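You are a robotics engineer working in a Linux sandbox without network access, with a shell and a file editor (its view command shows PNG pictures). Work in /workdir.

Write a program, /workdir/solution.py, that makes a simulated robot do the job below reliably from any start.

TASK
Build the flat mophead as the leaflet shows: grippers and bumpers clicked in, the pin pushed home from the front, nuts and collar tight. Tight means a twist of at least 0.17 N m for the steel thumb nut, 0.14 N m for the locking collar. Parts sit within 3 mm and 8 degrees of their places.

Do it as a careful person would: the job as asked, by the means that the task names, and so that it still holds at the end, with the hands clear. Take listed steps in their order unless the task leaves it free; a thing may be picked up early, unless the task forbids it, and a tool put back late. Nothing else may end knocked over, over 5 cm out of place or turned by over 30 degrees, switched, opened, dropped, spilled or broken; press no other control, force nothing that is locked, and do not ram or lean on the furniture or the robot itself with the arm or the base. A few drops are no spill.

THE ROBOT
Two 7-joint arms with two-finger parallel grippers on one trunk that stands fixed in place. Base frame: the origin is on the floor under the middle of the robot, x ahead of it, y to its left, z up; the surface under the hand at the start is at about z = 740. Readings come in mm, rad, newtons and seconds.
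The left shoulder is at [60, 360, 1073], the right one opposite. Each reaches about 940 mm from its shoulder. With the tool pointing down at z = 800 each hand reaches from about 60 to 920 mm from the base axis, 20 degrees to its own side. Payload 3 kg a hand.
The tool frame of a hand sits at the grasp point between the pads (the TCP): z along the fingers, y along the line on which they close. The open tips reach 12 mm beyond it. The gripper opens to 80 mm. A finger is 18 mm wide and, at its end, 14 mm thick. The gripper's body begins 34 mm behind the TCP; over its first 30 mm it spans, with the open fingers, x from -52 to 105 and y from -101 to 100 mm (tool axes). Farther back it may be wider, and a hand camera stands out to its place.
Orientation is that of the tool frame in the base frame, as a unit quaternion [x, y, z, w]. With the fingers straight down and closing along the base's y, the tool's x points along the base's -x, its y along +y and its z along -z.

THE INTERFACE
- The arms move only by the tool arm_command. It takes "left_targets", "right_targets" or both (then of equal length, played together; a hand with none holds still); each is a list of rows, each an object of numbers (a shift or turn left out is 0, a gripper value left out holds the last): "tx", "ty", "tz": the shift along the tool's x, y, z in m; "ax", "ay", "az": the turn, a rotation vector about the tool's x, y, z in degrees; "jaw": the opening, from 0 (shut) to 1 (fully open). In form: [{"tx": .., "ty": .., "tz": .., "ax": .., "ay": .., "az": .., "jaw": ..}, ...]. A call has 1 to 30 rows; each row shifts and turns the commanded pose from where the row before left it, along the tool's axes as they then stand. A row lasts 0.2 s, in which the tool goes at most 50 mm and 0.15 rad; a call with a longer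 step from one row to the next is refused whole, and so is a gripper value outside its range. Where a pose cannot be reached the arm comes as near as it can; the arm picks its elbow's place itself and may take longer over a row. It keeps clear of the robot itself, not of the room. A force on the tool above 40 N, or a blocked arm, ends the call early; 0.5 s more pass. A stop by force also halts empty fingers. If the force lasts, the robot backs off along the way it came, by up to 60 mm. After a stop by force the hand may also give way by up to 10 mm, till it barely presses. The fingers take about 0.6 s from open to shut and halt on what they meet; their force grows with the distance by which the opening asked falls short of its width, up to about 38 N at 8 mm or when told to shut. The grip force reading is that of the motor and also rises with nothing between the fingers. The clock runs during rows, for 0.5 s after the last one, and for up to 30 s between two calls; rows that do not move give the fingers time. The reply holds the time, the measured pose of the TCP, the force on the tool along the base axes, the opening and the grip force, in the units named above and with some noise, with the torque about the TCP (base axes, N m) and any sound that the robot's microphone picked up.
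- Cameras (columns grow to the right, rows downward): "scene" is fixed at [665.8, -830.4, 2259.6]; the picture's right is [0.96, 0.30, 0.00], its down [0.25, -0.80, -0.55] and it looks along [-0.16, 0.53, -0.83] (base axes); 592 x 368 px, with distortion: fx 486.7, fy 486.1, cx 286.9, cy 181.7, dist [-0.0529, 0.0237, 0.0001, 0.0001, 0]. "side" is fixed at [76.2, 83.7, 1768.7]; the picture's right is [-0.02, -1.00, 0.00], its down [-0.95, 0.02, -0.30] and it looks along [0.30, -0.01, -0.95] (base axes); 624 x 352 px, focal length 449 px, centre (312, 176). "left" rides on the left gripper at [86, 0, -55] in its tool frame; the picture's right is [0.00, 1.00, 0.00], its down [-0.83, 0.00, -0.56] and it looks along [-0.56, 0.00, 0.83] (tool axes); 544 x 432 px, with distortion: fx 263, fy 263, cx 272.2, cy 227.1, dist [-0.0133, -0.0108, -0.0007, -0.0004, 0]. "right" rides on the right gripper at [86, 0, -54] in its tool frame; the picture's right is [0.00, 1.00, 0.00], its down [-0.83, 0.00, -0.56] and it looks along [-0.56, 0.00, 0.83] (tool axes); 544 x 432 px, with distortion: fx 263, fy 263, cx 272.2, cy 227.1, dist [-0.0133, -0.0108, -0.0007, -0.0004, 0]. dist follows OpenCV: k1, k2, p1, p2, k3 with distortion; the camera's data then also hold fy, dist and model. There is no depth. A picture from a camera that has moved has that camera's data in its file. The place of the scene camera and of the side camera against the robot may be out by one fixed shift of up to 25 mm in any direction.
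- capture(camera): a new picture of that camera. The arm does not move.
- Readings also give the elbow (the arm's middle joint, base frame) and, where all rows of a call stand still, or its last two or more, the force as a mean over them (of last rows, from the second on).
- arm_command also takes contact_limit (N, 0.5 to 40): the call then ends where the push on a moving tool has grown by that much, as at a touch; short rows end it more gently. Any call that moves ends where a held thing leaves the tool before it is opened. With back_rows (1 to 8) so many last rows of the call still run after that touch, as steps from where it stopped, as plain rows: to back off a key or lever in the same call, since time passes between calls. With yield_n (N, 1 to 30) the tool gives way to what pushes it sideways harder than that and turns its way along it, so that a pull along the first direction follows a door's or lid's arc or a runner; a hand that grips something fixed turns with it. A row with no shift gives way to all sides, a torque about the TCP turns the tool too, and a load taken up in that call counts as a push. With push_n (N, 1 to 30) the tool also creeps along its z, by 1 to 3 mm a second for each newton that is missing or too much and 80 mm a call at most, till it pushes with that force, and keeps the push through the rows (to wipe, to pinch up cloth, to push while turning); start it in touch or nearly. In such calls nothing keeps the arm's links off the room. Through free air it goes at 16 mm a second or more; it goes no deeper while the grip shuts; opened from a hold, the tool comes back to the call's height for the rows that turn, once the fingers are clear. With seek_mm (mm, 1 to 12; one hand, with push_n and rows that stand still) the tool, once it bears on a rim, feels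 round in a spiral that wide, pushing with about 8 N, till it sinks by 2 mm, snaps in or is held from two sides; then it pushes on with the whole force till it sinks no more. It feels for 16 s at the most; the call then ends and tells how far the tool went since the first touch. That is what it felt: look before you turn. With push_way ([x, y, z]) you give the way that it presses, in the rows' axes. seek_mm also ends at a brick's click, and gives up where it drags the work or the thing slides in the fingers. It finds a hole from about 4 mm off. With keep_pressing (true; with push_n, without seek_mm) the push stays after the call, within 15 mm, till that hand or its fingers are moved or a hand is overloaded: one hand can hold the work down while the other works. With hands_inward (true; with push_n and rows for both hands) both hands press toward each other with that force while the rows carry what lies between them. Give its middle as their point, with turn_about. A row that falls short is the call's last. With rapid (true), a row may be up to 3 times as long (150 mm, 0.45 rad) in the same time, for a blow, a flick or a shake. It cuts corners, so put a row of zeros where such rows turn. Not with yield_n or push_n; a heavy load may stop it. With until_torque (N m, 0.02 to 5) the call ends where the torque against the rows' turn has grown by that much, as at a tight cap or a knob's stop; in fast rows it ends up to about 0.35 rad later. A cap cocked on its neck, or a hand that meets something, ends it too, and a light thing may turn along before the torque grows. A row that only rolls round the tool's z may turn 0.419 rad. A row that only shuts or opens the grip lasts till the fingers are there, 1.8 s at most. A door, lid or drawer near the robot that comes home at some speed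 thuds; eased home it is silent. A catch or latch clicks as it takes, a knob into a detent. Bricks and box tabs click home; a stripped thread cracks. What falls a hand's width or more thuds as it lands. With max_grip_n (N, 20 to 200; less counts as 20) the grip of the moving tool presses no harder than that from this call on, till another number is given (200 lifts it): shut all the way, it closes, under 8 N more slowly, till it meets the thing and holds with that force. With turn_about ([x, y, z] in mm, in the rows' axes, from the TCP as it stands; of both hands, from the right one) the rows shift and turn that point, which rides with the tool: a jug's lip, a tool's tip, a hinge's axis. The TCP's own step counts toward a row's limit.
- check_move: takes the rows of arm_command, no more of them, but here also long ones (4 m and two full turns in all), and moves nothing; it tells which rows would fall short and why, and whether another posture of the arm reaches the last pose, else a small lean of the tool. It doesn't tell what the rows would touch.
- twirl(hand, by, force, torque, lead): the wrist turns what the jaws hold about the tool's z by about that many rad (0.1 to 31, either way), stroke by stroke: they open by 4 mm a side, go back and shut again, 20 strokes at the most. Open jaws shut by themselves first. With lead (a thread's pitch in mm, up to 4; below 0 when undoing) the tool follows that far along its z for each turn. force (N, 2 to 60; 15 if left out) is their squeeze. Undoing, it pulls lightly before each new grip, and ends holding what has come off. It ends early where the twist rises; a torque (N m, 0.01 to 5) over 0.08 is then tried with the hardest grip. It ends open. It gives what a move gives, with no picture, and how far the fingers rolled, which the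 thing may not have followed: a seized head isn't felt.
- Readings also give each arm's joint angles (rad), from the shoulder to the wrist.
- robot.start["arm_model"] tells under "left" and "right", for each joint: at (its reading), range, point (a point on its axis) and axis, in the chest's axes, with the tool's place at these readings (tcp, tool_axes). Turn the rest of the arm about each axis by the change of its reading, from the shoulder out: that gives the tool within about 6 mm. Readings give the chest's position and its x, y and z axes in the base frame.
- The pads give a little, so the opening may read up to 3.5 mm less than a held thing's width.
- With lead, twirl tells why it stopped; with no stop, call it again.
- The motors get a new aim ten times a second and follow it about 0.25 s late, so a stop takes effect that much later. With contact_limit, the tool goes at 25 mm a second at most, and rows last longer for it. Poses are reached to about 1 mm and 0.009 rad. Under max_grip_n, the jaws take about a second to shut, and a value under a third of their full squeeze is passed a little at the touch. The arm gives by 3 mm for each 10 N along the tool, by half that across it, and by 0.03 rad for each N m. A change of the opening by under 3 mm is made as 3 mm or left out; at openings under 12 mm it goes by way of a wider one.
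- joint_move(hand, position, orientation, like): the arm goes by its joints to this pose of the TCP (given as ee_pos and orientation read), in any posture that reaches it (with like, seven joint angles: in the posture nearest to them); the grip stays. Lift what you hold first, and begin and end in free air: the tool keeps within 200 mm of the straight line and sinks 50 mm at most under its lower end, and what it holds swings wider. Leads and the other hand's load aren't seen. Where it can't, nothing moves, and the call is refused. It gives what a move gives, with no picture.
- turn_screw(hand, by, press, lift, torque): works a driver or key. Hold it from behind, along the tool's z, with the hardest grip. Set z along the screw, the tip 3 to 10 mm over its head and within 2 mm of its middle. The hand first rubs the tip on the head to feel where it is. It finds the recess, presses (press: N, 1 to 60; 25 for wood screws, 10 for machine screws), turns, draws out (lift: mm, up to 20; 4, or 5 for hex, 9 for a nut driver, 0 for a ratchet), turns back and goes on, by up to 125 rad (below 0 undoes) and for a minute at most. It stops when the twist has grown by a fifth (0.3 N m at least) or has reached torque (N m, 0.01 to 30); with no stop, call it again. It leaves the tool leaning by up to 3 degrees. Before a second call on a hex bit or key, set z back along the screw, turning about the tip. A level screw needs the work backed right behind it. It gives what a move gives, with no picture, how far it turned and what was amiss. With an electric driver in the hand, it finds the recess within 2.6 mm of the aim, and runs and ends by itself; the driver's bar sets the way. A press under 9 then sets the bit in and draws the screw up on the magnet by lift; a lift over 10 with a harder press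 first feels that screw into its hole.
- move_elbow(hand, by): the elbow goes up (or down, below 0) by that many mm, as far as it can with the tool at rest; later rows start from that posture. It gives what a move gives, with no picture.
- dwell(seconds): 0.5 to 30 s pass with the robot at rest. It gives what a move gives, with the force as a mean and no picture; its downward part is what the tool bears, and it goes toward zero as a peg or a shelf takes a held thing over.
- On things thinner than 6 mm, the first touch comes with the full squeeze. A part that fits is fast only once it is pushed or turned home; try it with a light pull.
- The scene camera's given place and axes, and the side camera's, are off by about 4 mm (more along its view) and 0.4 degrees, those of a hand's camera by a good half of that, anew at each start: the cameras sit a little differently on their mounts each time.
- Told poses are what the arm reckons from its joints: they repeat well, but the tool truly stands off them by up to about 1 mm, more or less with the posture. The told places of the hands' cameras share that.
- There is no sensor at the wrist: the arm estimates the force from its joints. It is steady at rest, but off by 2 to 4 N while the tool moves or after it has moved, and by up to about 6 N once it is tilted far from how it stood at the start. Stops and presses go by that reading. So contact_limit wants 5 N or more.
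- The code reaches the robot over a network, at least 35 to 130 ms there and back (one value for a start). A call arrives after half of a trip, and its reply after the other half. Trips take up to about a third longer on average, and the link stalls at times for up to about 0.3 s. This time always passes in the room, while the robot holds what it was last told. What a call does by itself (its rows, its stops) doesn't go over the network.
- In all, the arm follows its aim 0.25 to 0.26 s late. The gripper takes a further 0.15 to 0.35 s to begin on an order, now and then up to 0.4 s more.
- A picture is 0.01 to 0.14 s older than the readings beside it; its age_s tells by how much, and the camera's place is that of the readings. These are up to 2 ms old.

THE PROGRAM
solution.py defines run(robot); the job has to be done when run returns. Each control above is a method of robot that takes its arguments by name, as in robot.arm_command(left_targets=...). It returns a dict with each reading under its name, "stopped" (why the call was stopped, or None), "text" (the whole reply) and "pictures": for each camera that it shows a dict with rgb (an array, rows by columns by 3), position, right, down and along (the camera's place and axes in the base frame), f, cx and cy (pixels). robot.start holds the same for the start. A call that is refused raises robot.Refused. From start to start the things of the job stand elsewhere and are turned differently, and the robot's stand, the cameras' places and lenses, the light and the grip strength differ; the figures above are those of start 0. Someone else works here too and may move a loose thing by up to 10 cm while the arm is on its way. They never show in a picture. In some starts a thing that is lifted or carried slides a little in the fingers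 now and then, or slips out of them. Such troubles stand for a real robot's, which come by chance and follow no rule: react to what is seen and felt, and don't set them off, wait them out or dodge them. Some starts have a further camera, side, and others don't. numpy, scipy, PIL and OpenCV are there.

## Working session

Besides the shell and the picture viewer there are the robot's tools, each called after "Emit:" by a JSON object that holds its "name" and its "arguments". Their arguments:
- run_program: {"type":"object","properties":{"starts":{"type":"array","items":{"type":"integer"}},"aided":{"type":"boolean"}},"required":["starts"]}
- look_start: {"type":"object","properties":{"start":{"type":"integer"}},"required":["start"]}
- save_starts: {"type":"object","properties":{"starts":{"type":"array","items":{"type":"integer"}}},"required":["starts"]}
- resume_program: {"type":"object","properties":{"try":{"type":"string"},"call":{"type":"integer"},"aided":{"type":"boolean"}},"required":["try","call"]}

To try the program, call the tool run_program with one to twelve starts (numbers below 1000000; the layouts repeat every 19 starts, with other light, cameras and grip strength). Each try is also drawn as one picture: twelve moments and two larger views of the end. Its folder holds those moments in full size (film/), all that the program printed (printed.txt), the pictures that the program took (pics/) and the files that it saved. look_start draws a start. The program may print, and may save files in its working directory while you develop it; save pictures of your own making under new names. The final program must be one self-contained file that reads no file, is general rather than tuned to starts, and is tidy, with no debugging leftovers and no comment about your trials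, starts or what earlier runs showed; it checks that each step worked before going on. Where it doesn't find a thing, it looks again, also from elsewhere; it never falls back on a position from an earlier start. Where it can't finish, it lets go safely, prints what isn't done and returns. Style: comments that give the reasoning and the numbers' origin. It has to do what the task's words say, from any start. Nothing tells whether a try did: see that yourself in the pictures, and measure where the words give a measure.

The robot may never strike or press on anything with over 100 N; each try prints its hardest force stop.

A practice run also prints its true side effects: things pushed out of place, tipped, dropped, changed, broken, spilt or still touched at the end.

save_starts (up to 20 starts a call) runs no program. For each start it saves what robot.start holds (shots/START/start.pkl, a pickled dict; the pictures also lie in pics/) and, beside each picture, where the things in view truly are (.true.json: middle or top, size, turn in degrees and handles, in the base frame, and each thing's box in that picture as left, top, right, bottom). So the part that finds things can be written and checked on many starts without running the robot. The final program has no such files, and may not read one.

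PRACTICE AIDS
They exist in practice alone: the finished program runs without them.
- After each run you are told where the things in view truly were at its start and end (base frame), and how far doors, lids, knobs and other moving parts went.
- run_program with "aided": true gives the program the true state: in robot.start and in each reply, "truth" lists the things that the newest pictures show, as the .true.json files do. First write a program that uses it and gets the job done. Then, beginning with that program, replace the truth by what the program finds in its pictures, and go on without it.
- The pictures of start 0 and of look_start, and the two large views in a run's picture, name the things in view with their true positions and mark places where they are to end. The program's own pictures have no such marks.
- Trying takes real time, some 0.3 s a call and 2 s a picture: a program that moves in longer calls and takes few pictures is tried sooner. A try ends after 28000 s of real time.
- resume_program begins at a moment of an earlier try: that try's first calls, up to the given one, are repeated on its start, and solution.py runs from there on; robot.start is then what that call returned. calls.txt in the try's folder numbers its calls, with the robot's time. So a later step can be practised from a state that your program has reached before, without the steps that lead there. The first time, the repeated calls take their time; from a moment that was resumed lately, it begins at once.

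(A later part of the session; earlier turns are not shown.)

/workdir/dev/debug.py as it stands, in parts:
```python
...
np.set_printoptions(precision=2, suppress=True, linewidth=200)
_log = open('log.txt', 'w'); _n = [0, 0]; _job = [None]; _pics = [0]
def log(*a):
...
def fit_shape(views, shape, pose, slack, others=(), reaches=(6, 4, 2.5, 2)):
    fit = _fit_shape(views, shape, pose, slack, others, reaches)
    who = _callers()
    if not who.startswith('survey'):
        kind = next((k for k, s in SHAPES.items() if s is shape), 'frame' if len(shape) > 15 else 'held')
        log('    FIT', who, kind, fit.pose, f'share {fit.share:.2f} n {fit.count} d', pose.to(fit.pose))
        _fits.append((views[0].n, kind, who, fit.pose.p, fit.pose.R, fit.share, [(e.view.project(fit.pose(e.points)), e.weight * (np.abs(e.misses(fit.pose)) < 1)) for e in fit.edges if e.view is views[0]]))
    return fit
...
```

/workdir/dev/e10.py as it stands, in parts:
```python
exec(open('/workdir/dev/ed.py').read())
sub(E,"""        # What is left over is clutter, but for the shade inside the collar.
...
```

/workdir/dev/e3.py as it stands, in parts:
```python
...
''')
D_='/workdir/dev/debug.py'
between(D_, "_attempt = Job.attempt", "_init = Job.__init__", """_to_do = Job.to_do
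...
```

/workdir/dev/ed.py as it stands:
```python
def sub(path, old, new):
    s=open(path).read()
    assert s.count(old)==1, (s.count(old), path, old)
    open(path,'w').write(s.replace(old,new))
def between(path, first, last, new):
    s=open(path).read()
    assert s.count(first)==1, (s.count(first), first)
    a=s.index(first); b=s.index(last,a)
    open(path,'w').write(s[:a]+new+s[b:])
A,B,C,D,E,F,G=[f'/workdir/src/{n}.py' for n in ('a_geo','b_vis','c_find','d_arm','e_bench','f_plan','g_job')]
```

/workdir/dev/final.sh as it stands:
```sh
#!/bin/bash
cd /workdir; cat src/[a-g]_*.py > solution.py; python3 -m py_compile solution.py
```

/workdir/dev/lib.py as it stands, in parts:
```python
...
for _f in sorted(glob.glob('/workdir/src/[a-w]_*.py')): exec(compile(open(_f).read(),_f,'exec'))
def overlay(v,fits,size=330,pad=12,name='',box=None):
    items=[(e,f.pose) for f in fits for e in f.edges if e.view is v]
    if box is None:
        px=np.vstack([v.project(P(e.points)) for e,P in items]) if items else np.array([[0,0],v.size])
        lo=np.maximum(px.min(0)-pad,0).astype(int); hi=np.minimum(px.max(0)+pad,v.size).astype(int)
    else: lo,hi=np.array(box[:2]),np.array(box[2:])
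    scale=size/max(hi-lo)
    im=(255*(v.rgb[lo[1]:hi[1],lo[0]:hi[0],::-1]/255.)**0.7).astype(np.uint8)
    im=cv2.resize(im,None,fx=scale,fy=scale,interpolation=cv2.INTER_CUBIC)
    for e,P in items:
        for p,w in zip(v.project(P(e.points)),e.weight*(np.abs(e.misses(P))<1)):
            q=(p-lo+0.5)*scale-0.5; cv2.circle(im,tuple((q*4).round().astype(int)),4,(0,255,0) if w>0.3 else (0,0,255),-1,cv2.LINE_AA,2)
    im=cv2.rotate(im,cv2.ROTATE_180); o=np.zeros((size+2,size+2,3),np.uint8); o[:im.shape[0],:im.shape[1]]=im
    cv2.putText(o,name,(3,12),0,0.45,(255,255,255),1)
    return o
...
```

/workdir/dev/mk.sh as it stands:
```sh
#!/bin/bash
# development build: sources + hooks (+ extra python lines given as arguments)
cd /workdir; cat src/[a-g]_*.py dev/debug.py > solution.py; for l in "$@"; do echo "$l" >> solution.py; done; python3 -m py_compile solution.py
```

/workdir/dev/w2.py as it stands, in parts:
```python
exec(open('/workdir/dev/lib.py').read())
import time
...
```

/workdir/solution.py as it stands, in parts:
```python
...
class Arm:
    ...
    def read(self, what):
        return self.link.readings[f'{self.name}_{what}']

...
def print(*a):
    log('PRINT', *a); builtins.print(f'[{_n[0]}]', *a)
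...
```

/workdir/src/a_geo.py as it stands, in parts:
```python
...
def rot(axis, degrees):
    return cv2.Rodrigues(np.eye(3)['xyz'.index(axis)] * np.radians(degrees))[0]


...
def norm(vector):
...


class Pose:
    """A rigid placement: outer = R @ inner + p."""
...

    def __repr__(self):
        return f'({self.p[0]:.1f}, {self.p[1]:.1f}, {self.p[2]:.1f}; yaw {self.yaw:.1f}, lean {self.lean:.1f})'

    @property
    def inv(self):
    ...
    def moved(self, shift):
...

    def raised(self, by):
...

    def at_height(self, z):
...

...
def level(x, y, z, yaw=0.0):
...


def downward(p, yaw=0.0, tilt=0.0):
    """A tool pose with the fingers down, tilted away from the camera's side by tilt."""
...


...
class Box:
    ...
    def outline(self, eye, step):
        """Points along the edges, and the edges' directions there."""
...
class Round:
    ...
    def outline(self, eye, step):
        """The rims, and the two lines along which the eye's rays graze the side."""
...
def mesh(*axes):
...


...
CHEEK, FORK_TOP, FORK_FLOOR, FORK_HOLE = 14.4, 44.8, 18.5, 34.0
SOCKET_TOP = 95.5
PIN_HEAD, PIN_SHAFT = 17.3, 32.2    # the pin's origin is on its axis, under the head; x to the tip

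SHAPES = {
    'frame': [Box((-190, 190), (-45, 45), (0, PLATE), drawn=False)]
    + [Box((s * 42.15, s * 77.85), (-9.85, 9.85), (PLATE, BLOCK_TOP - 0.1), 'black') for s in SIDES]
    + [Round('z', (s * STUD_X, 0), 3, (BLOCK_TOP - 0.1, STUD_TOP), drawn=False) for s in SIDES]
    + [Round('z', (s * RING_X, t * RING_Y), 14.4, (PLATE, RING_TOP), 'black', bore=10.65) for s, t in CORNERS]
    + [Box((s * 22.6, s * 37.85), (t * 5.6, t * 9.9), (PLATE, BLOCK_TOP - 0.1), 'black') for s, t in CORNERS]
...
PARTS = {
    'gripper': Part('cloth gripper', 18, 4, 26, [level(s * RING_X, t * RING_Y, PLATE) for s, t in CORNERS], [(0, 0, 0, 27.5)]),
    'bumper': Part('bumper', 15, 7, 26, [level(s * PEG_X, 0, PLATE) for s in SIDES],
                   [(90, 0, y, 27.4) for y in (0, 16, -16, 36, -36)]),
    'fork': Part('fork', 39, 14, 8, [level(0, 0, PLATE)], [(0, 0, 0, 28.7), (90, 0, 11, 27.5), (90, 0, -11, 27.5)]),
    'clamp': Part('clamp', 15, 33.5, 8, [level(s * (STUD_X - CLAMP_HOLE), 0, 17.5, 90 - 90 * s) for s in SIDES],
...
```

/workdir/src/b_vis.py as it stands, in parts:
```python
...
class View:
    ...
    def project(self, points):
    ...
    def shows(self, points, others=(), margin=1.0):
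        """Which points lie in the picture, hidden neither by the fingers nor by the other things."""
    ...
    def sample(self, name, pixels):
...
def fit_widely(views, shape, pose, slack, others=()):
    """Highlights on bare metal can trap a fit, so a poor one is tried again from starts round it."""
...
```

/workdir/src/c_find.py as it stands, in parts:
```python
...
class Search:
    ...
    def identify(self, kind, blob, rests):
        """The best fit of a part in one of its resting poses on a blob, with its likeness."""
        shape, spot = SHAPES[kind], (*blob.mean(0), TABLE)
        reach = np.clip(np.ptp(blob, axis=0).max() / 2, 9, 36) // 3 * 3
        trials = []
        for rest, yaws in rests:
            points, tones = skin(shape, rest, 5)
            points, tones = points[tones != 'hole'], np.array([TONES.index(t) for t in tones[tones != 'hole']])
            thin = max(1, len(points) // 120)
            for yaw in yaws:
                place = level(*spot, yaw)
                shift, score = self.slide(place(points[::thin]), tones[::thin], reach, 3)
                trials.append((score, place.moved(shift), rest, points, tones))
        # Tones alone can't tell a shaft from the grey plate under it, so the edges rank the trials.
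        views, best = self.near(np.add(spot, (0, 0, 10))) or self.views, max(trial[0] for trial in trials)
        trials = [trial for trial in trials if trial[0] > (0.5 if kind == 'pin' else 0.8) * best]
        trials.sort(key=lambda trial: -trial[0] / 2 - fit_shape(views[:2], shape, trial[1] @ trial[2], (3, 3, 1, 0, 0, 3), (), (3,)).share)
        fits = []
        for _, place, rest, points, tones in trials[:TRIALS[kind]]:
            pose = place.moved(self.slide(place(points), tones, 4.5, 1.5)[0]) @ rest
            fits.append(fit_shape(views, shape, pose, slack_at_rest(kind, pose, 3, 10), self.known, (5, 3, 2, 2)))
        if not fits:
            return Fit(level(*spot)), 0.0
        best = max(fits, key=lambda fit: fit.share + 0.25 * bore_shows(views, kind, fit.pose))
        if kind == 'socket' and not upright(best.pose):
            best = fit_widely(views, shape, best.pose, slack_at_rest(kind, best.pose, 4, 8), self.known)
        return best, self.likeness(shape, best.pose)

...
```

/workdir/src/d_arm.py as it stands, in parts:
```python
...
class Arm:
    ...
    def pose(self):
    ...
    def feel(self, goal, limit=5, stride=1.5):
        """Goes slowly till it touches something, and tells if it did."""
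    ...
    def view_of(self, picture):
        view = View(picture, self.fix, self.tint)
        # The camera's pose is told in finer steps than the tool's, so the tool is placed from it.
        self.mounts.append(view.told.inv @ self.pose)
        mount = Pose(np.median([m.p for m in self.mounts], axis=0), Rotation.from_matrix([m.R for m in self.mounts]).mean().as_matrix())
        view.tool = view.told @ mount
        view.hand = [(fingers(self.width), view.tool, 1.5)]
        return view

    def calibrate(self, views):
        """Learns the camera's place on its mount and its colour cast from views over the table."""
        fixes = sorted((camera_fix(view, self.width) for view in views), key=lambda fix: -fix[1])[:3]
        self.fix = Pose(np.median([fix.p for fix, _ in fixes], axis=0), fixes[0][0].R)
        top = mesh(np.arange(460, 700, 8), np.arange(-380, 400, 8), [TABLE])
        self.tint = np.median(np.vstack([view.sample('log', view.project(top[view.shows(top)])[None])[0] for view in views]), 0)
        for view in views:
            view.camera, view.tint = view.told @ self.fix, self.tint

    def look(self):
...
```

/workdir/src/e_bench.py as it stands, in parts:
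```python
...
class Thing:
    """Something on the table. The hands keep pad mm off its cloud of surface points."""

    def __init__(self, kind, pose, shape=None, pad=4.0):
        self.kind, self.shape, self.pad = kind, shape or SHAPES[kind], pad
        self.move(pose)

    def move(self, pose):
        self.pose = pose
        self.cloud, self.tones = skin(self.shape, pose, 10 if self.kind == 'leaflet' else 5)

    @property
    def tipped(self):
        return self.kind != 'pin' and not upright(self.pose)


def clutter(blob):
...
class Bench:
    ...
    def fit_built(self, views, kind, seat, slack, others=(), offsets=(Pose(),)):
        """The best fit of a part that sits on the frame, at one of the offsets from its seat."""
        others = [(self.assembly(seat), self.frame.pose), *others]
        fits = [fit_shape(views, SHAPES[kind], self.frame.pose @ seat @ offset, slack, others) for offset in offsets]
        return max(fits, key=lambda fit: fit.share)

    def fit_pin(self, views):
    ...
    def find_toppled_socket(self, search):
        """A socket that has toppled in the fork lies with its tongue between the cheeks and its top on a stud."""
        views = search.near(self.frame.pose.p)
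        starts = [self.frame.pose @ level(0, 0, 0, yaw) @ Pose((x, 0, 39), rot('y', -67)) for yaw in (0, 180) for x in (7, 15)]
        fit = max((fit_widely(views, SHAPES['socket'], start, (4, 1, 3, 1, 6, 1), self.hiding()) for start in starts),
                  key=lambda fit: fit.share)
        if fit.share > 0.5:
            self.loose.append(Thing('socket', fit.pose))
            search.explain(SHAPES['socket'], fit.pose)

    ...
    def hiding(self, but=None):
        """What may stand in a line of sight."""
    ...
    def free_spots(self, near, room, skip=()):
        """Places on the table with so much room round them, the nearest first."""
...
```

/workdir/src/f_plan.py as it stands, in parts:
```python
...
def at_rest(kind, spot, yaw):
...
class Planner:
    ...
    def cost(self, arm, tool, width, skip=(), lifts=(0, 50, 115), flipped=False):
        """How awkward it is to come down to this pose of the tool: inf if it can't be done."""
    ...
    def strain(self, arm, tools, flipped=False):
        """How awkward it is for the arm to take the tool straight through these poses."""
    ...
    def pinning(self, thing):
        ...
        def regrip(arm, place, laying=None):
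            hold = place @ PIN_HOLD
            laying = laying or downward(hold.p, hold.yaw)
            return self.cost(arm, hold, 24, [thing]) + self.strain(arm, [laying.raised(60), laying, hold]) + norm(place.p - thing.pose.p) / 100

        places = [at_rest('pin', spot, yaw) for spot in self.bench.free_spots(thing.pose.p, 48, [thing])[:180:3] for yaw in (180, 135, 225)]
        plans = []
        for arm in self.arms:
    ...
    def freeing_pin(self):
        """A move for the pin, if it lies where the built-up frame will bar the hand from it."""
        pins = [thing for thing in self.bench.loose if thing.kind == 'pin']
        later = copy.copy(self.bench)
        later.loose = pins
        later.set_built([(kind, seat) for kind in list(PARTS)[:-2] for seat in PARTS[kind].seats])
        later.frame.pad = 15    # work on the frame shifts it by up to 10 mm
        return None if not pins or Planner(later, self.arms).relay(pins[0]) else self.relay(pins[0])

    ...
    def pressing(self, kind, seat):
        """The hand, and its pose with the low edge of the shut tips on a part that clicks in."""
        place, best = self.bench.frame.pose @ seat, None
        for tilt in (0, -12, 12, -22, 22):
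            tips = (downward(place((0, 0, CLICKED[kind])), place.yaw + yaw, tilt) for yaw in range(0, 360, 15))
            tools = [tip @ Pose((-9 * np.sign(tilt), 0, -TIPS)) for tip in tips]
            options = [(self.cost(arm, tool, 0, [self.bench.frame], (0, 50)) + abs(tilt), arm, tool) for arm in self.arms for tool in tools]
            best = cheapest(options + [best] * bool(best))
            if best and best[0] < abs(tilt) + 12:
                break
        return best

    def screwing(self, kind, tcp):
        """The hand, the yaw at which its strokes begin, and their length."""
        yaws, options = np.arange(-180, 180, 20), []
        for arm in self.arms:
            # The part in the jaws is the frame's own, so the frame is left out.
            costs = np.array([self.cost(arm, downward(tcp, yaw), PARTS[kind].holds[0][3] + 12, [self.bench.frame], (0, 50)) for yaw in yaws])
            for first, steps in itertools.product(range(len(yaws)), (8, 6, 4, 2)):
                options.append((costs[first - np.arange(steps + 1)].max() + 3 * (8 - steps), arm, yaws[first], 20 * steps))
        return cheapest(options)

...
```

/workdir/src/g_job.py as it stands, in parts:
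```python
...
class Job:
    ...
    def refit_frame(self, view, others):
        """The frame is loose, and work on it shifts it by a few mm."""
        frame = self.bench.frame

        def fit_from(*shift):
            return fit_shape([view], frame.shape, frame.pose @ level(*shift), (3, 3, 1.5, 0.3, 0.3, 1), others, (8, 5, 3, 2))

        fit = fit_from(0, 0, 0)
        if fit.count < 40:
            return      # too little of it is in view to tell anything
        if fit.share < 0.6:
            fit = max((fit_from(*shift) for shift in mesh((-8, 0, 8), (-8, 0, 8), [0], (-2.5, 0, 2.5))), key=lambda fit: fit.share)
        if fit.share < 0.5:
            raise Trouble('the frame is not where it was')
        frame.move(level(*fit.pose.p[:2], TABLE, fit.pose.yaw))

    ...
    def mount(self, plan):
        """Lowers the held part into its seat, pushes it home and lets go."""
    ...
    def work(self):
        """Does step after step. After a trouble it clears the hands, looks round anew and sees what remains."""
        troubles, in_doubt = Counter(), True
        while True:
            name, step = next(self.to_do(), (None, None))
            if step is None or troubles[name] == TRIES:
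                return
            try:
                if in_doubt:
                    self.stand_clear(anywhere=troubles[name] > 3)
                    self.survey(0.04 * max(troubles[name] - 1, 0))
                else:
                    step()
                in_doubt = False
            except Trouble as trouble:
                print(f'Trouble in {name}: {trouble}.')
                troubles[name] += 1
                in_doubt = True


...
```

View /workdir/runs/033_start42/film.png

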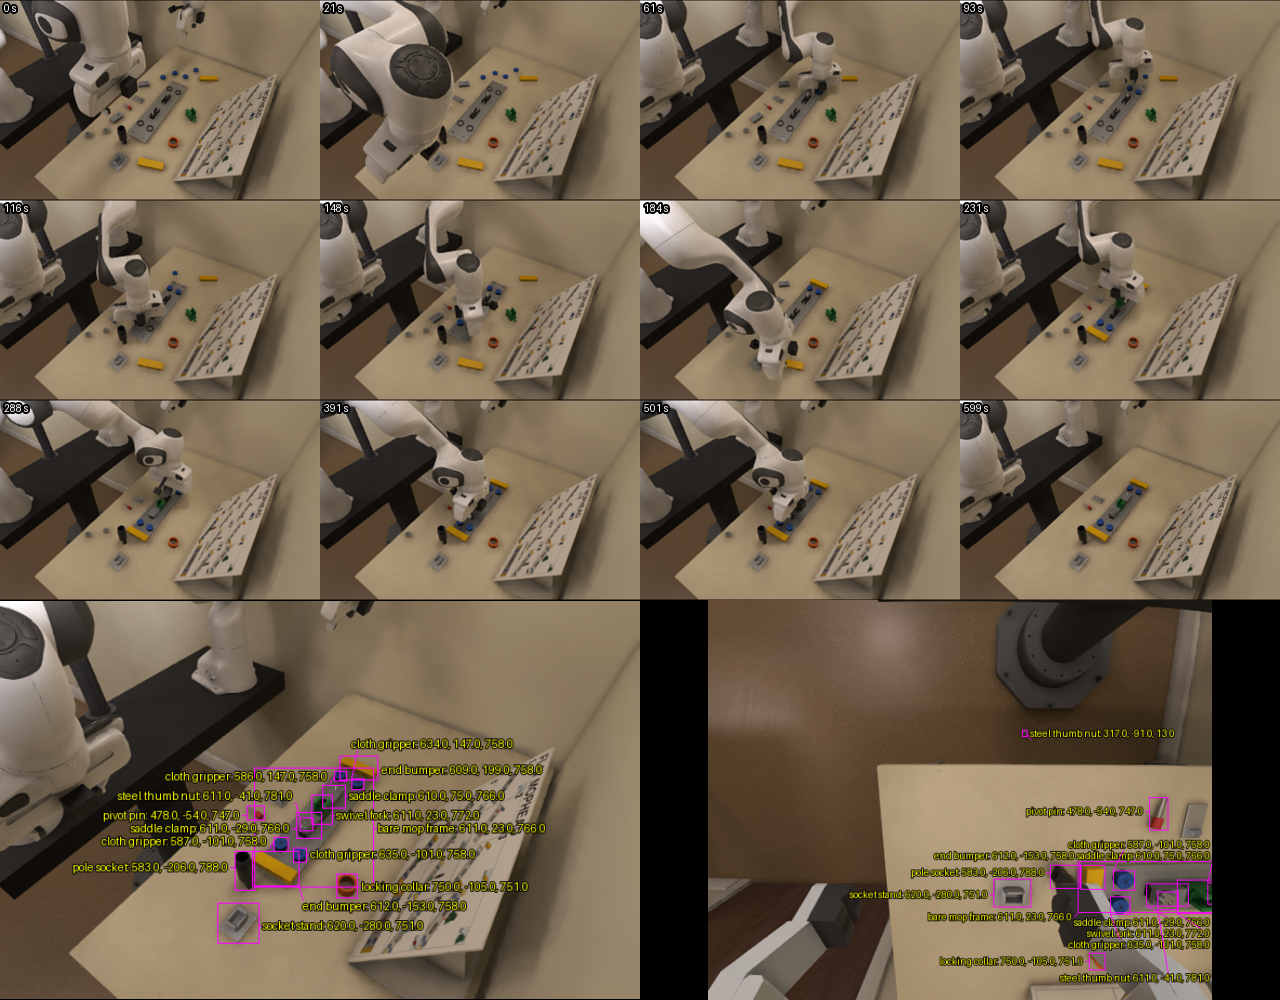

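```bash
cd /workdir && cat src/b_vis.py; dev/final.sh; python3 -m pyflakes solution.py 2>&1 | head; awk 'length>130' solution.py | wc -l; python3 - <<'EOF'
import ast,re,collections
s=open('/workdir/solution.py').read()
t=ast.parse(s)
names=[]
for n in ast.walk(t):
    if isinstance(n,(ast.FunctionDef,ast.ClassDef)): names.append(n.name)
for n in t.body:
    if isinstance(n,ast.Assign):
        for x in ast.walk(n.targets[0]):
            if isinstance(x,ast.Name): names.append(x.id)
print([n for n in set(names) if len(re.findall(r'\b'+n+r'\b',s))<2])
attrs=set(re.findall(r'self\.(\w+)',s))
print([a for a in attrs if len(re.findall(r'\.'+a+r'\b',s))<2 and a not in names])
EOF
```

```text
# ---------------------------------------------------------------------------------------------
# Seeing: a shape's edges are laid over a picture and moved until they lie on its edges.
# ---------------------------------------------------------------------------------------------

TONES = ('table', 'grey', 'black', 'blue', 'green', 'yellow', 'red', 'other')
HIDDEN = -1


class View:
    """One picture with its camera. fix is the camera's true pose in the axes of the told one,
    and tint the table's colour in this camera."""

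    def __init__(self, picture, fix=None, tint=None):
        self.rgb = np.asarray(picture['rgb'])
        axes = np.array([picture['right'], picture['down'], picture['along']]).T
        self.told = Pose(picture['position'], Rotation.from_matrix(axes).as_matrix())
        self.camera = self.told if fix is None else self.told @ fix
        self.focal = np.array([picture['f'], picture.get('fy', picture['f'])], float)
        self.centre = np.array([picture['cx'], picture['cy']], float)
        self.dist = np.array(picture.get('dist', np.zeros(5)), float)
        self.size = np.array(self.rgb.shape[1::-1])
        self.tint = tint
        self.tool = None
        self.hand = []
        self._maps = {}

    def project(self, points):
        local = self.camera.inv(points)
        x, y = np.moveaxis(local[..., :2] / np.maximum(local[..., 2:], 1e-3), -1, 0)
        k1, k2, p1, p2, k3 = self.dist
        r2 = np.minimum(x * x + y * y, 2.5)     # the lens model folds back outside the picture
        gain = 1 + r2 * (k1 + r2 * (k2 + r2 * k3))
        bent = [x * gain + 2 * p1 * x * y + p2 * (r2 + 2 * x * x), y * gain + 2 * p2 * x * y + p1 * (r2 + 2 * y * y)]
        return np.stack(bent, -1) * self.focal + self.centre

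    def rays(self, pixels):
        flat = (np.asarray(pixels, float).reshape(-1, 1, 2) - self.centre) / self.focal
        flat = cv2.undistortPoints(flat, np.eye(3), self.dist).reshape(-1, 2)
        return np.c_[flat, np.ones(len(flat))] @ self.camera.R.T

    def at_height(self, pixels, z):
        rays = self.rays(pixels)
        return self.camera.p + rays * ((z - self.camera.p[2]) / np.minimum(rays[:, 2:], -1e-3))

    def shows(self, points, others=(), margin=1.0):
        """Which points lie in the picture, hidden neither by the fingers nor by the other things."""
        pixels = self.project(points)
        seen = ((pixels > 4) & (pixels < self.size - 5)).all(-1)
        for solids, pose, grow in self.hand + [(solids, pose, margin) for solids, pose in others]:
            if seen.any():
                eye = pose.inv(self.camera.p)
                seen[seen] = first_hit(solids, eye, pose.inv(points[seen]) - eye, grow)[0] > 1
        return seen

    def map(self, name):
        """Lab colours; or blueness, greenness and brightness as logarithms; or each pixel's index in
        TONES; or a measure that rises into things of one tone whatever the light."""
        if name not in self._maps:
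            if name == 'lab':
                lab = cv2.cvtColor(self.rgb.astype(np.float32) / 255, cv2.COLOR_RGB2Lab)
                self._maps[name] = cv2.GaussianBlur(lab, (0, 0), 0.6)
            elif name == 'log':
                r, g, b = cv2.split(np.log(cv2.GaussianBlur(self.rgb.astype(np.float32), (0, 0), 1.0) + 4))
                self._maps[name] = np.stack([b - r, g - r, (r + g + b) / 3], -1)
            elif name == 'tones':
                # The beige top varies by 0.03 in blueness, and metal is bluer by 0.1 to 0.3.
                # Shadows darken the top by 0.5, and black plastic is darker by 1 or more.
                blue, green, light = np.moveaxis(self.map('log') - self.tint, -1, 0)
                tests = {'blue': (blue > 0.6) & (green < 0.6 * blue), 'green': (green > 0.2) & (green > 0.6 * blue),
                         'yellow': (blue < -0.6) & (green > 0.35 * blue), 'red': green < -0.35, 'black': light < -0.9,
                         'grey': blue > 0.085, 'table': blue > -0.15}
                self._maps[name] = np.select(list(tests.values()), [TONES.index(t) for t in tests], TONES.index('other'))
            else:
                r, g, b = cv2.split(cv2.GaussianBlur(self.rgb.astype(np.float32), (0, 0), 0.7))
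                total = r + g + b + 20
                self._maps.update(black=-0.35 * np.log(total), blue=(b - r) / total, yellow=(g - b) / total,
                                  green=1.3 * (g - r) / total, red=(r - g) / total)
        return self._maps[name]

    def sample(self, name, pixels):
        at = np.asarray(pixels, np.float32)
        return cv2.remap(self.map(name), at[..., 0], at[..., 1], cv2.INTER_LINEAR, borderMode=cv2.BORDER_REPLICATE)


class Edges:
    """Points on edges of a shape, with their normals in a view. side is +1 where the tone lies
    along the normal, -1 where it lies against it and 0 where the contrast may go either way."""

    def __init__(self, view, points, normals, tones, side):
        self.view, self.points, self.normals, self.tones, self.side = view, points, normals, tones, side

    @classmethod
    def of(cls, view, shape, pose, others=(), spacing=3.5):
        """The edges that the view should show, about spacing pixels apart."""
        eye = pose.inv(view.camera.p)
        drawn = [solid for solid in shape if solid.drawn]
        outlines = [solid.outline(eye, spacing * norm(eye) / view.focal[0]) for solid in drawn]
        points, tangents = (np.vstack(column) for column in zip(*outlines))
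        tones = np.concatenate([[solid.tone] * len(line[0]) for solid, line in zip(drawn, outlines)])
        pixels = view.project(pose(points))
        along = view.project(pose(points + tangents * 0.5)) - pixels
        length = np.linalg.norm(along, axis=1)
        keep = view.shows(pose(points), others) & (first_hit(shape, eye, points - eye, -0.06)[0] > 1)
        keep &= length > 0.1 * view.focal[0] / np.linalg.norm(points - eye, axis=1)     # not seen end-on
        points, tones, pixels = points[keep], tones[keep], pixels[keep]
        normals = (along[keep] / length[keep, None])[:, ::-1] * [1, -1]
        side = np.zeros(len(points))
        names = np.array([solid.tone for solid in shape])
        for sign in SIDES if len(points) else ():
            depth, which = first_hit(shape, eye, view.rays(pixels + sign * 0.7 * normals) @ pose.R)
            side += sign * (np.isfinite(depth) & (names[which] == tones))
        # Of coloured solids only the silhouette is sure to show; bare metal shows its creases too.
        either = np.isin(tones, ('grey', 'hole'))
        side[either] = 0
        keep = either | (side != 0)
        return cls(view, points[keep], normals[keep], tones[keep], side[keep])

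    def strength(self, pose, offsets):
        """How much the picture looks like this edge, at offsets (half a pixel apart) along each normal."""
        wider = np.r_[offsets[0] - np.arange(4, 0, -1) / 2, offsets, offsets[-1] + np.arange(1, 5) / 2]
        grid = self.view.project(pose(self.points))[:, None] + wider[None, :, None] * self.normals[:, None]
        lab = self.view.sample('lab', grid)
        strength = np.linalg.norm(lab[:, 5:-3] - lab[:, 3:-5], axis=2)
        for tone in set(self.tones[self.side != 0]):
            rows = (self.tones == tone) & (self.side != 0)
            tint = self.view.sample(tone, grid[rows])
            strength[rows] *= np.clip((tint[:, 8:] - tint[:, :-8]) * self.side[rows, None] / 0.08, 0, 1)
        return strength

    def match(self, pose, reach):
        """Finds the picture's edge within reach pixels of each point; a strong, near one wins."""
        offsets = np.arange(-reach, reach + 0.1, 0.5)
        strength = self.strength(pose, offsets)
        peaks = np.zeros_like(strength)
        inner = strength[:, 1:-1]
        peaks[:, 1:-1] = np.where((inner >= strength[:, :-2]) & (inner > strength[:, 2:]), inner, 0)
        best = (np.sqrt(peaks) * np.exp(-0.75 * (offsets / reach) ** 2)).argmax(1).clip(1, len(offsets) - 2)
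        rows = np.arange(len(best))
        a, b, c = (strength[rows, best + k] for k in (-1, 0, 1))
        offset = offsets[best] + np.clip(0.25 * (a - c) / np.minimum(a - 2 * b + c, -1e-6), -0.25, 0.25)
        self.found = self.view.project(pose(self.points)) + offset[:, None] * self.normals
        self.weight = np.clip((peaks[rows, best] - 0.8) / 2.5, 0, 1)    # grain makes steps of under 1

    def misses(self, pose):
        return ((self.view.project(pose(self.points)) - self.found) * self.normals).sum(1)


class Fit:
    """A pose found in pictures. count edge points should show, and share of them were met within a pixel."""

    def __init__(self, pose, share=0.0, edges=()):
        self.pose, self.share, self.edges = pose, share, edges
        self.count = sum(len(e.points) for e in edges)


def fit_edges(edges_at, pose, slack, reaches=(6, 4, 2.5, 2)):
    """Robust least squares on the pose. slack is how far it may be off, in its own six freedoms."""
    slack = np.array(slack, float) + 1e-4
    start, nudge = pose, np.zeros(6)
    for reach in reaches:
        edges = [e for e in edges_at(pose) if len(e.points)]
        if sum(len(e.points) for e in edges) < 8:
            return Fit(pose)
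        for e in edges:
            e.match(pose, reach)

        def misses(by):
            return np.concatenate([e.misses(start.nudged(by)) for e in edges])

        base = misses(nudge)
        slope = np.stack([(misses(nudge + 0.01 * axis) - base) / 0.01 for axis in np.eye(6)], 1)
        trust = np.concatenate([e.weight for e in edges])
        step = np.zeros(6)
        for _ in range(8):
            # Neighbouring points err alike, so each counts as if it were good to 0.8 pixel only.
            weight = trust / (1 + ((base + slope @ step) / (reach / 4)) ** 2) ** 1.5 / 0.8 ** 2
            normal = slope.T @ (slope * weight[:, None]) + np.diag(slack ** -2)
            step = -np.linalg.solve(normal, slope.T @ (weight * base) + nudge / slack ** 2)
        nudge = nudge + step
        pose = start.nudged(nudge)
    met = np.minimum(2 * trust, 1) * (np.abs(base + slope @ step) < 1)
    return Fit(pose, float(met.mean()), edges)


def fit_shape(views, shape, pose, slack, others=(), reaches=(6, 4, 2.5, 2)):
    return fit_edges(lambda at: [Edges.of(view, shape, at, others) for view in views], pose, slack, reaches)


def fit_widely(views, shape, pose, slack, others=()):
    """Highlights on bare metal can trap a fit, so a poor one is tried again from starts round it."""
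    best = max((fit_shape(views, shape, pose, slack, others, reaches) for reaches in ((8, 5, 3, 2), (2.5, 2))), key=lambda fit: fit.share)
    steps = [sign * step for step in np.diag(slack) if step.max() >= 2 for sign in SIDES]
    for step in steps * 2:
        if best.share < 0.75:
            fit = fit_shape(views, shape, best.pose.nudged(step), slack, others, (5, 3, 2, 2))
            best = fit if fit.share > best.share + 0.05 else best
    return best


def camera_fix(view, width):
    """The camera's true place on its mount, from the two black pads, whose place in the tool is known.

    The told turn of the camera is good to 0.25 degrees, which matters little so near by.
    """
    points, inward = [], []
    for s in SIDES:
        y, z = s * (width / 2 + np.linspace(2, 7.5, 8)), np.linspace(-3, 8, 14)
        points += [np.c_[0 * y + 8.5, y, 0 * y + 10.15], np.c_[0 * y - 8.5, y, 0 * y - 5.15],
                   np.c_[0 * z + 8.5, 0 * z + s * (width / 2 + 9.5), z]]
        inward += [[0, 0, -1]] * 8 + [[0, 0, 1]] * 8 + [[0, -s, 0]] * 14
    points, inward = np.vstack(points), np.array(inward, float)
    tangents = np.cross(inward, [1, 0, 0])

    def edges_at(pose):
        pixels = view.project(pose(points))
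        normals = (view.project(pose(points + tangents)) - pixels)[:, ::-1] * [1, -1]
        normals /= np.linalg.norm(normals, axis=1)[:, None]
        side = np.sign(((view.project(pose(points + inward)) - pixels) * normals).sum(1))
        return [Edges(view, points, normals, np.array(['black'] * len(points)), side)]

    slack = (6, 6, 6, 0, 0, 0.3)
    starts = [view.tool.moved(view.camera.R @ shift) for shift in itertools.product((-2.5, 2.5), (-2.5, 2.5), (-4, 4))]
    best = max((fit_edges(edges_at, start, slack, (10, 6, 3, 2)) for start in starts), key=lambda fit: fit.share)
    best = fit_edges(edges_at, best.pose, slack, (2, 2))
    return view.told.inv @ view.tool @ best.pose.inv @ view.camera, best.share
python3.13: No module named pyflakes
8
['__repr__', '__call__', 'run', 'SOCKET_TOP', '__matmul__']
[]
```

```bash
cd /workdir && grep -l crack runs/0[34]*/log.txt | wc -l; grep -n "\.lean\|view.at_height\|\.at_height(pixels\|FORK_TOP\|PEG_TOP\|Refusal" src/*.py | cut -c1-140; awk 'length>130 {print FILENAME": "FNR": "length}' src/*.py; grep -n "#\|\"\"\"" src/[a-g]*.py | grep -i "start\b\|starts\|run\b\|runs\|tried\|trial\|earlier\|seen to\|found that" | cut -c1-190
```

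```text
0
src/a_geo.py:46:        return f'({self.p[0]:.1f}, {self.p[1]:.1f}, {self.p[2]:.1f}; yaw {self.yaw:.1f}, lean {self.lean:.1f})'
src/a_geo.py:247:PEG_X, PEG_Y, PEG_TOP = 176.0, 26.0, 17.0
src/a_geo.py:249:CHEEK, FORK_TOP, FORK_FLOOR, FORK_HOLE = 14.4, 44.8, 18.5, 34.0
src/a_geo.py:259:    + [Round('z', (s * PEG_X, t * PEG_Y), 4, (PLATE, PEG_TOP), drawn=False) for s, t in CORNERS],
src/a_geo.py:263:    + [Box((-13.8, 13.8), (s * 7.5, s * CHEEK), (17, FORK_TOP - 0.2), 'green') for s in SIDES]
src/d_arm.py:11:class Refusal(Trouble):
src/d_arm.py:26:            raise Refusal(f'{control} was refused: {refusal}') from None
src/d_arm.py:177:        except Refusal:
src/b_vis.py: 193: 138
src/c_find.py: 124: 139
src/d_arm.py: 195: 136
src/f_plan.py: 103: 143
src/f_plan.py: 105: 140
src/f_plan.py: 195: 140
src/f_plan.py: 206: 141
src/g_job.py: 87: 131
src/a_geo.py:236:# on the table. The frame's x runs along it, and its y points to the back.
src/b_vis.py:192:    """Highlights on bare metal can trap a fit, so a poor one is tried again from starts round it."""
src/c_find.py:121:        # Tones alone can't tell a shaft from the grey plate under it, so the edges rank the trials.
src/d_arm.py:8:    """A step did not go as it should; it may be tried again."""
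src/f_plan.py:7:# start: the part's pose, as the grip counts it. grip: the tool in the part's axes. width: the part's,
src/g_job.py:404:        and till it is seen to be home. The pictures put its head up to 1.5 mm too far out."""
```

```bash
cd /workdir && cat > dev/e11.py <<'EOF'
exec(open('/workdir/dev/ed.py').read())
import re
s=open(A).read()
s='''"""Builds the flat mophead in the leaflet's order, with two arms and their hand cameras.

The hands first look over the whole table and find the frame, the leaflet and each part by its
colour and outline. For each part a planner then picks the hand, the grip and a clear way. The part
is measured again from near by and in the jaws, and goes into its seat by feel. Every step is
checked, by a click, a torque, a depth or a look. After a trouble the hands lay down what they
hold, look round anew, and go on with what remains to be done.
"""

'''+s
open(A,'w').write(s)
sub(A,"""    def __repr__(self):
        return f'({self.p[0]:.1f}, {self.p[1]:.1f}, {self.p[2]:.1f}; yaw {self.yaw:.1f}, lean {self.lean:.1f})'

""","")
sub(A,"""    @property
    def lean(self):
        return float(np.degrees(np.arccos(min(1.0, abs(self.R[2, 2])))))

""","")
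sub(A,"SOCKET_TOP = 95.5\n","")
sub(B,"""    def at_height(self, pixels, z):
        rays = self.rays(pixels)
        return self.camera.p + rays * ((z - self.camera.p[2]) / np.minimum(rays[:, 2:], -1e-3))

""","")
sub(B,"is tried again from starts round it","is tried again from guesses round it")
sub(B,"""    best = max((fit_shape(views, shape, pose, slack, others, reaches) for reaches in ((8, 5, 3, 2), (2.5, 2))), key=lambda fit: fit.share)
""","""    best = best_fit(fit_shape(views, shape, pose, slack, others, reaches) for reaches in ((8, 5, 3, 2), (2.5, 2)))
""")
sub(B,"""def fit_edges(edges_at""","""def best_fit(fits):
    return max(fits, key=lambda fit: fit.share)


def fit_edges(edges_at""")
sub(B,"""    starts = [view.tool.moved(view.camera.R @ shift) for shift in itertools.product((-2.5, 2.5), (-2.5, 2.5), (-4, 4))]
    best = max((fit_edges(edges_at, start, slack, (10, 6, 3, 2)) for start in starts), key=lambda fit: fit.share)
""","""    guesses = [view.tool.moved(view.camera.R @ shift) for shift in mesh((-2.5, 2.5), (-2.5, 2.5), (-4, 4))]
    best = best_fit(fit_edges(edges_at, guess, slack, (10, 6, 3, 2)) for guess in guesses)
""")
sub(C,"""        trials.sort(key=lambda trial: -trial[0] / 2 - fit_shape(views[:2], shape, trial[1] @ trial[2], (3, 3, 1, 0, 0, 3), (), (3,)).share)
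""","""        trials.sort(key=lambda trial: -trial[0] / 2
                    - fit_shape(views[:2], shape, trial[1] @ trial[2], (3, 3, 1, 0, 0, 3), (), (3,)).share)
""")
s=open(C).read()
s=s.replace('TRIALS','GUESSES').replace('trials','guesses').replace('trial','guess')
s=s.replace("GUESSES = {","# How many guesses are worth a full fit: the more ways a part can lie, the more.\nGUESSES = {")
open(C,'w').write(s)
sub(D,"""        self.tint = np.median(np.vstack([view.sample('log', view.project(top[view.shows(top)])[None])[0] for view in views]), 0)
""","""        colours = [view.sample('log', view.project(top[view.shows(top)])[None])[0] for view in views]
        self.tint = np.median(np.vstack(colours), 0)
""")
sub(D,"""        mount = Pose(np.median([m.p for m in self.mounts], axis=0), Rotation.from_matrix([m.R for m in self.mounts]).mean().as_matrix())
        view.tool = view.told @ mount
""","""        turn = Rotation.from_matrix([mount.R for mount in self.mounts]).mean().as_matrix()
        view.tool = view.told @ Pose(np.median([mount.p for mount in self.mounts], axis=0), turn)
""")
sub(E,"""        fits = [fit_shape(views, SHAPES[kind], self.frame.pose @ seat @ offset, slack, others) for offset in offsets]
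        return max(fits, key=lambda fit: fit.share)
""","""        return best_fit(fit_shape(views, SHAPES[kind], self.frame.pose @ seat @ offset, slack, others) for offset in offsets)
""")
sub(E,"""        starts = [self.frame.pose @ level(0, 0, 0, yaw) @ Pose((x, 0, 39), rot('y', -67)) for yaw in (0, 180) for x in (7, 15)]
        fit = max((fit_widely(views, SHAPES['socket'], start, (4, 1, 3, 1, 6, 1), self.hiding()) for start in starts),
                  key=lambda fit: fit.share)
""","""        guesses = [self.frame.pose @ level(0, 0, 0, yaw) @ Pose((x, 0, 39), rot('y', -67)) for yaw in (0, 180) for x in (7, 15)]
        fit = best_fit(fit_widely(views, SHAPES['socket'], guess, (4, 1, 3, 1, 6, 1), self.hiding()) for guess in guesses)
""")
sub(G,"""            fit = max((fit_from(*shift) for shift in mesh((-8, 0, 8), (-8, 0, 8), [0], (-2.5, 0, 2.5))), key=lambda fit: fit.share)
""","""            fit = best_fit(fit_from(*shift) for shift in mesh((-8, 0, 8), (-8, 0, 8), [0], (-2.5, 0, 2.5)))
""")
sub(F,"""            return self.cost(arm, hold, 24, [thing]) + self.strain(arm, [laying.raised(60), laying, hold]) + norm(place.p - thing.pose.p) / 100

        places = [at_rest('pin', spot, yaw) for spot in self.bench.free_spots(thing.pose.p, 48, [thing])[:180:3] for yaw in (180, 135, 225)]
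""","""            return (self.cost(arm, hold, 24, [thing]) + self.strain(arm, [laying.raised(60), laying, hold])
                    + norm(place.p - thing.pose.p) / 100)

        spots = self.bench.free_spots(thing.pose.p, 48, [thing])[:180:3]
        places = [at_rest('pin', spot, yaw) for spot in spots for yaw in (180, 135, 225)]
""")
sub(F,"""            options = [(self.cost(arm, tool, 0, [self.bench.frame], (0, 50)) + abs(tilt), arm, tool) for arm in self.arms for tool in tools]
""","""            options = [(self.cost(arm, tool, 0, [self.bench.frame], (0, 50)) + abs(tilt), arm, tool)
                       for arm in self.arms for tool in tools]
""")
sub(F,"""        yaws, options = np.arange(-180, 180, 20), []
""","""        yaws, width, options = np.arange(-180, 180, 20), PARTS[kind].holds[0][3] + 12, []
""")
sub(F,"downward(tcp, yaw), PARTS[kind].holds[0][3] + 12, [self.bench.frame]","downward(tcp, yaw), width, [self.bench.frame]")
sub(F,"later.frame.pad = 15    # work on the frame shifts it by up to 10 mm","later.frame.pad = 15    # the frame is loose, and the work on it may shift it by a centimetre")
sub(G,"The pictures put its head up to 1.5 mm too far out.","A picture places its head to about 1.5 mm.")
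sub(G,"""            except Trouble as trouble:
                print(f'Trouble in {name}""","""            except (Trouble, ValueError) as trouble:    # the latter from a picture with nothing to measure in it
                print(f'Trouble in {name}""")
REPR='''Pose.lean = property(lambda self: float(np.degrees(np.arccos(min(1.0, abs(self.R[2, 2]))))))
Pose.__repr__ = lambda self: f'({self.p[0]:.1f}, {self.p[1]:.1f}, {self.p[2]:.1f}; yaw {self.yaw:.1f}, lean {self.lean:.1f})'
'''
sub('/workdir/dev/debug.py',"_log = open('log.txt'",REPR+"_log = open('log.txt'")
sub('/workdir/dev/lib.py',"def overlay(",REPR+"def overlay(")
EOF
python3 dev/e11.py && awk 'length>130 {print FILENAME": "FNR": "length}' src/*.py; grep -n "guess" src/c_find.py | cut -c1-150; dev/mk.sh; cd dev; timeout 500 python3 w2.py "[10,2]"
```

```text
112:        guesses = []
120:                guesses.append((score, place.moved(shift), rest, points, tones))
121:        # Tones alone can't tell a shaft from the grey plate under it, so the edges rank the guesses.
122:        views, best = self.near(np.add(spot, (0, 0, 10))) or self.views, max(guess[0] for guess in guesses)
123:        guesses = [guess for guess in guesses if guess[0] > (0.5 if kind == 'pin' else 0.8) * best]
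124:        guesses.sort(key=lambda guess: -guess[0] / 2
125:                    - fit_shape(views[:2], shape, guess[1] @ guess[2], (3, 3, 1, 0, 0, 3), (), (3,)).share)
127:        for _, place, rest, points, tones in guesses[:GUESSES[kind]]:
141:        guesses = []
149:            guesses.append((score, level(XS[i], YS[j], TABLE, yaw)))
150:        return max(guesses, key=lambda guess: guess[0])
168:# How many guesses are worth a full fit: the more ways a part can lie, the more.
10 9 FREE:piR1->462,-408 grL5 grL5 grL7 grL7 buR8 buL8 foL11/o11 clR1 clL9/o14 nuR5 nuR7 soL0 piR3 coL2
2 9 grL5 grL5 grL8 grL10 buL8 buR8 foL0 clL2 clR4 nuR5 nuR13 soR1 piL9 coL2
```

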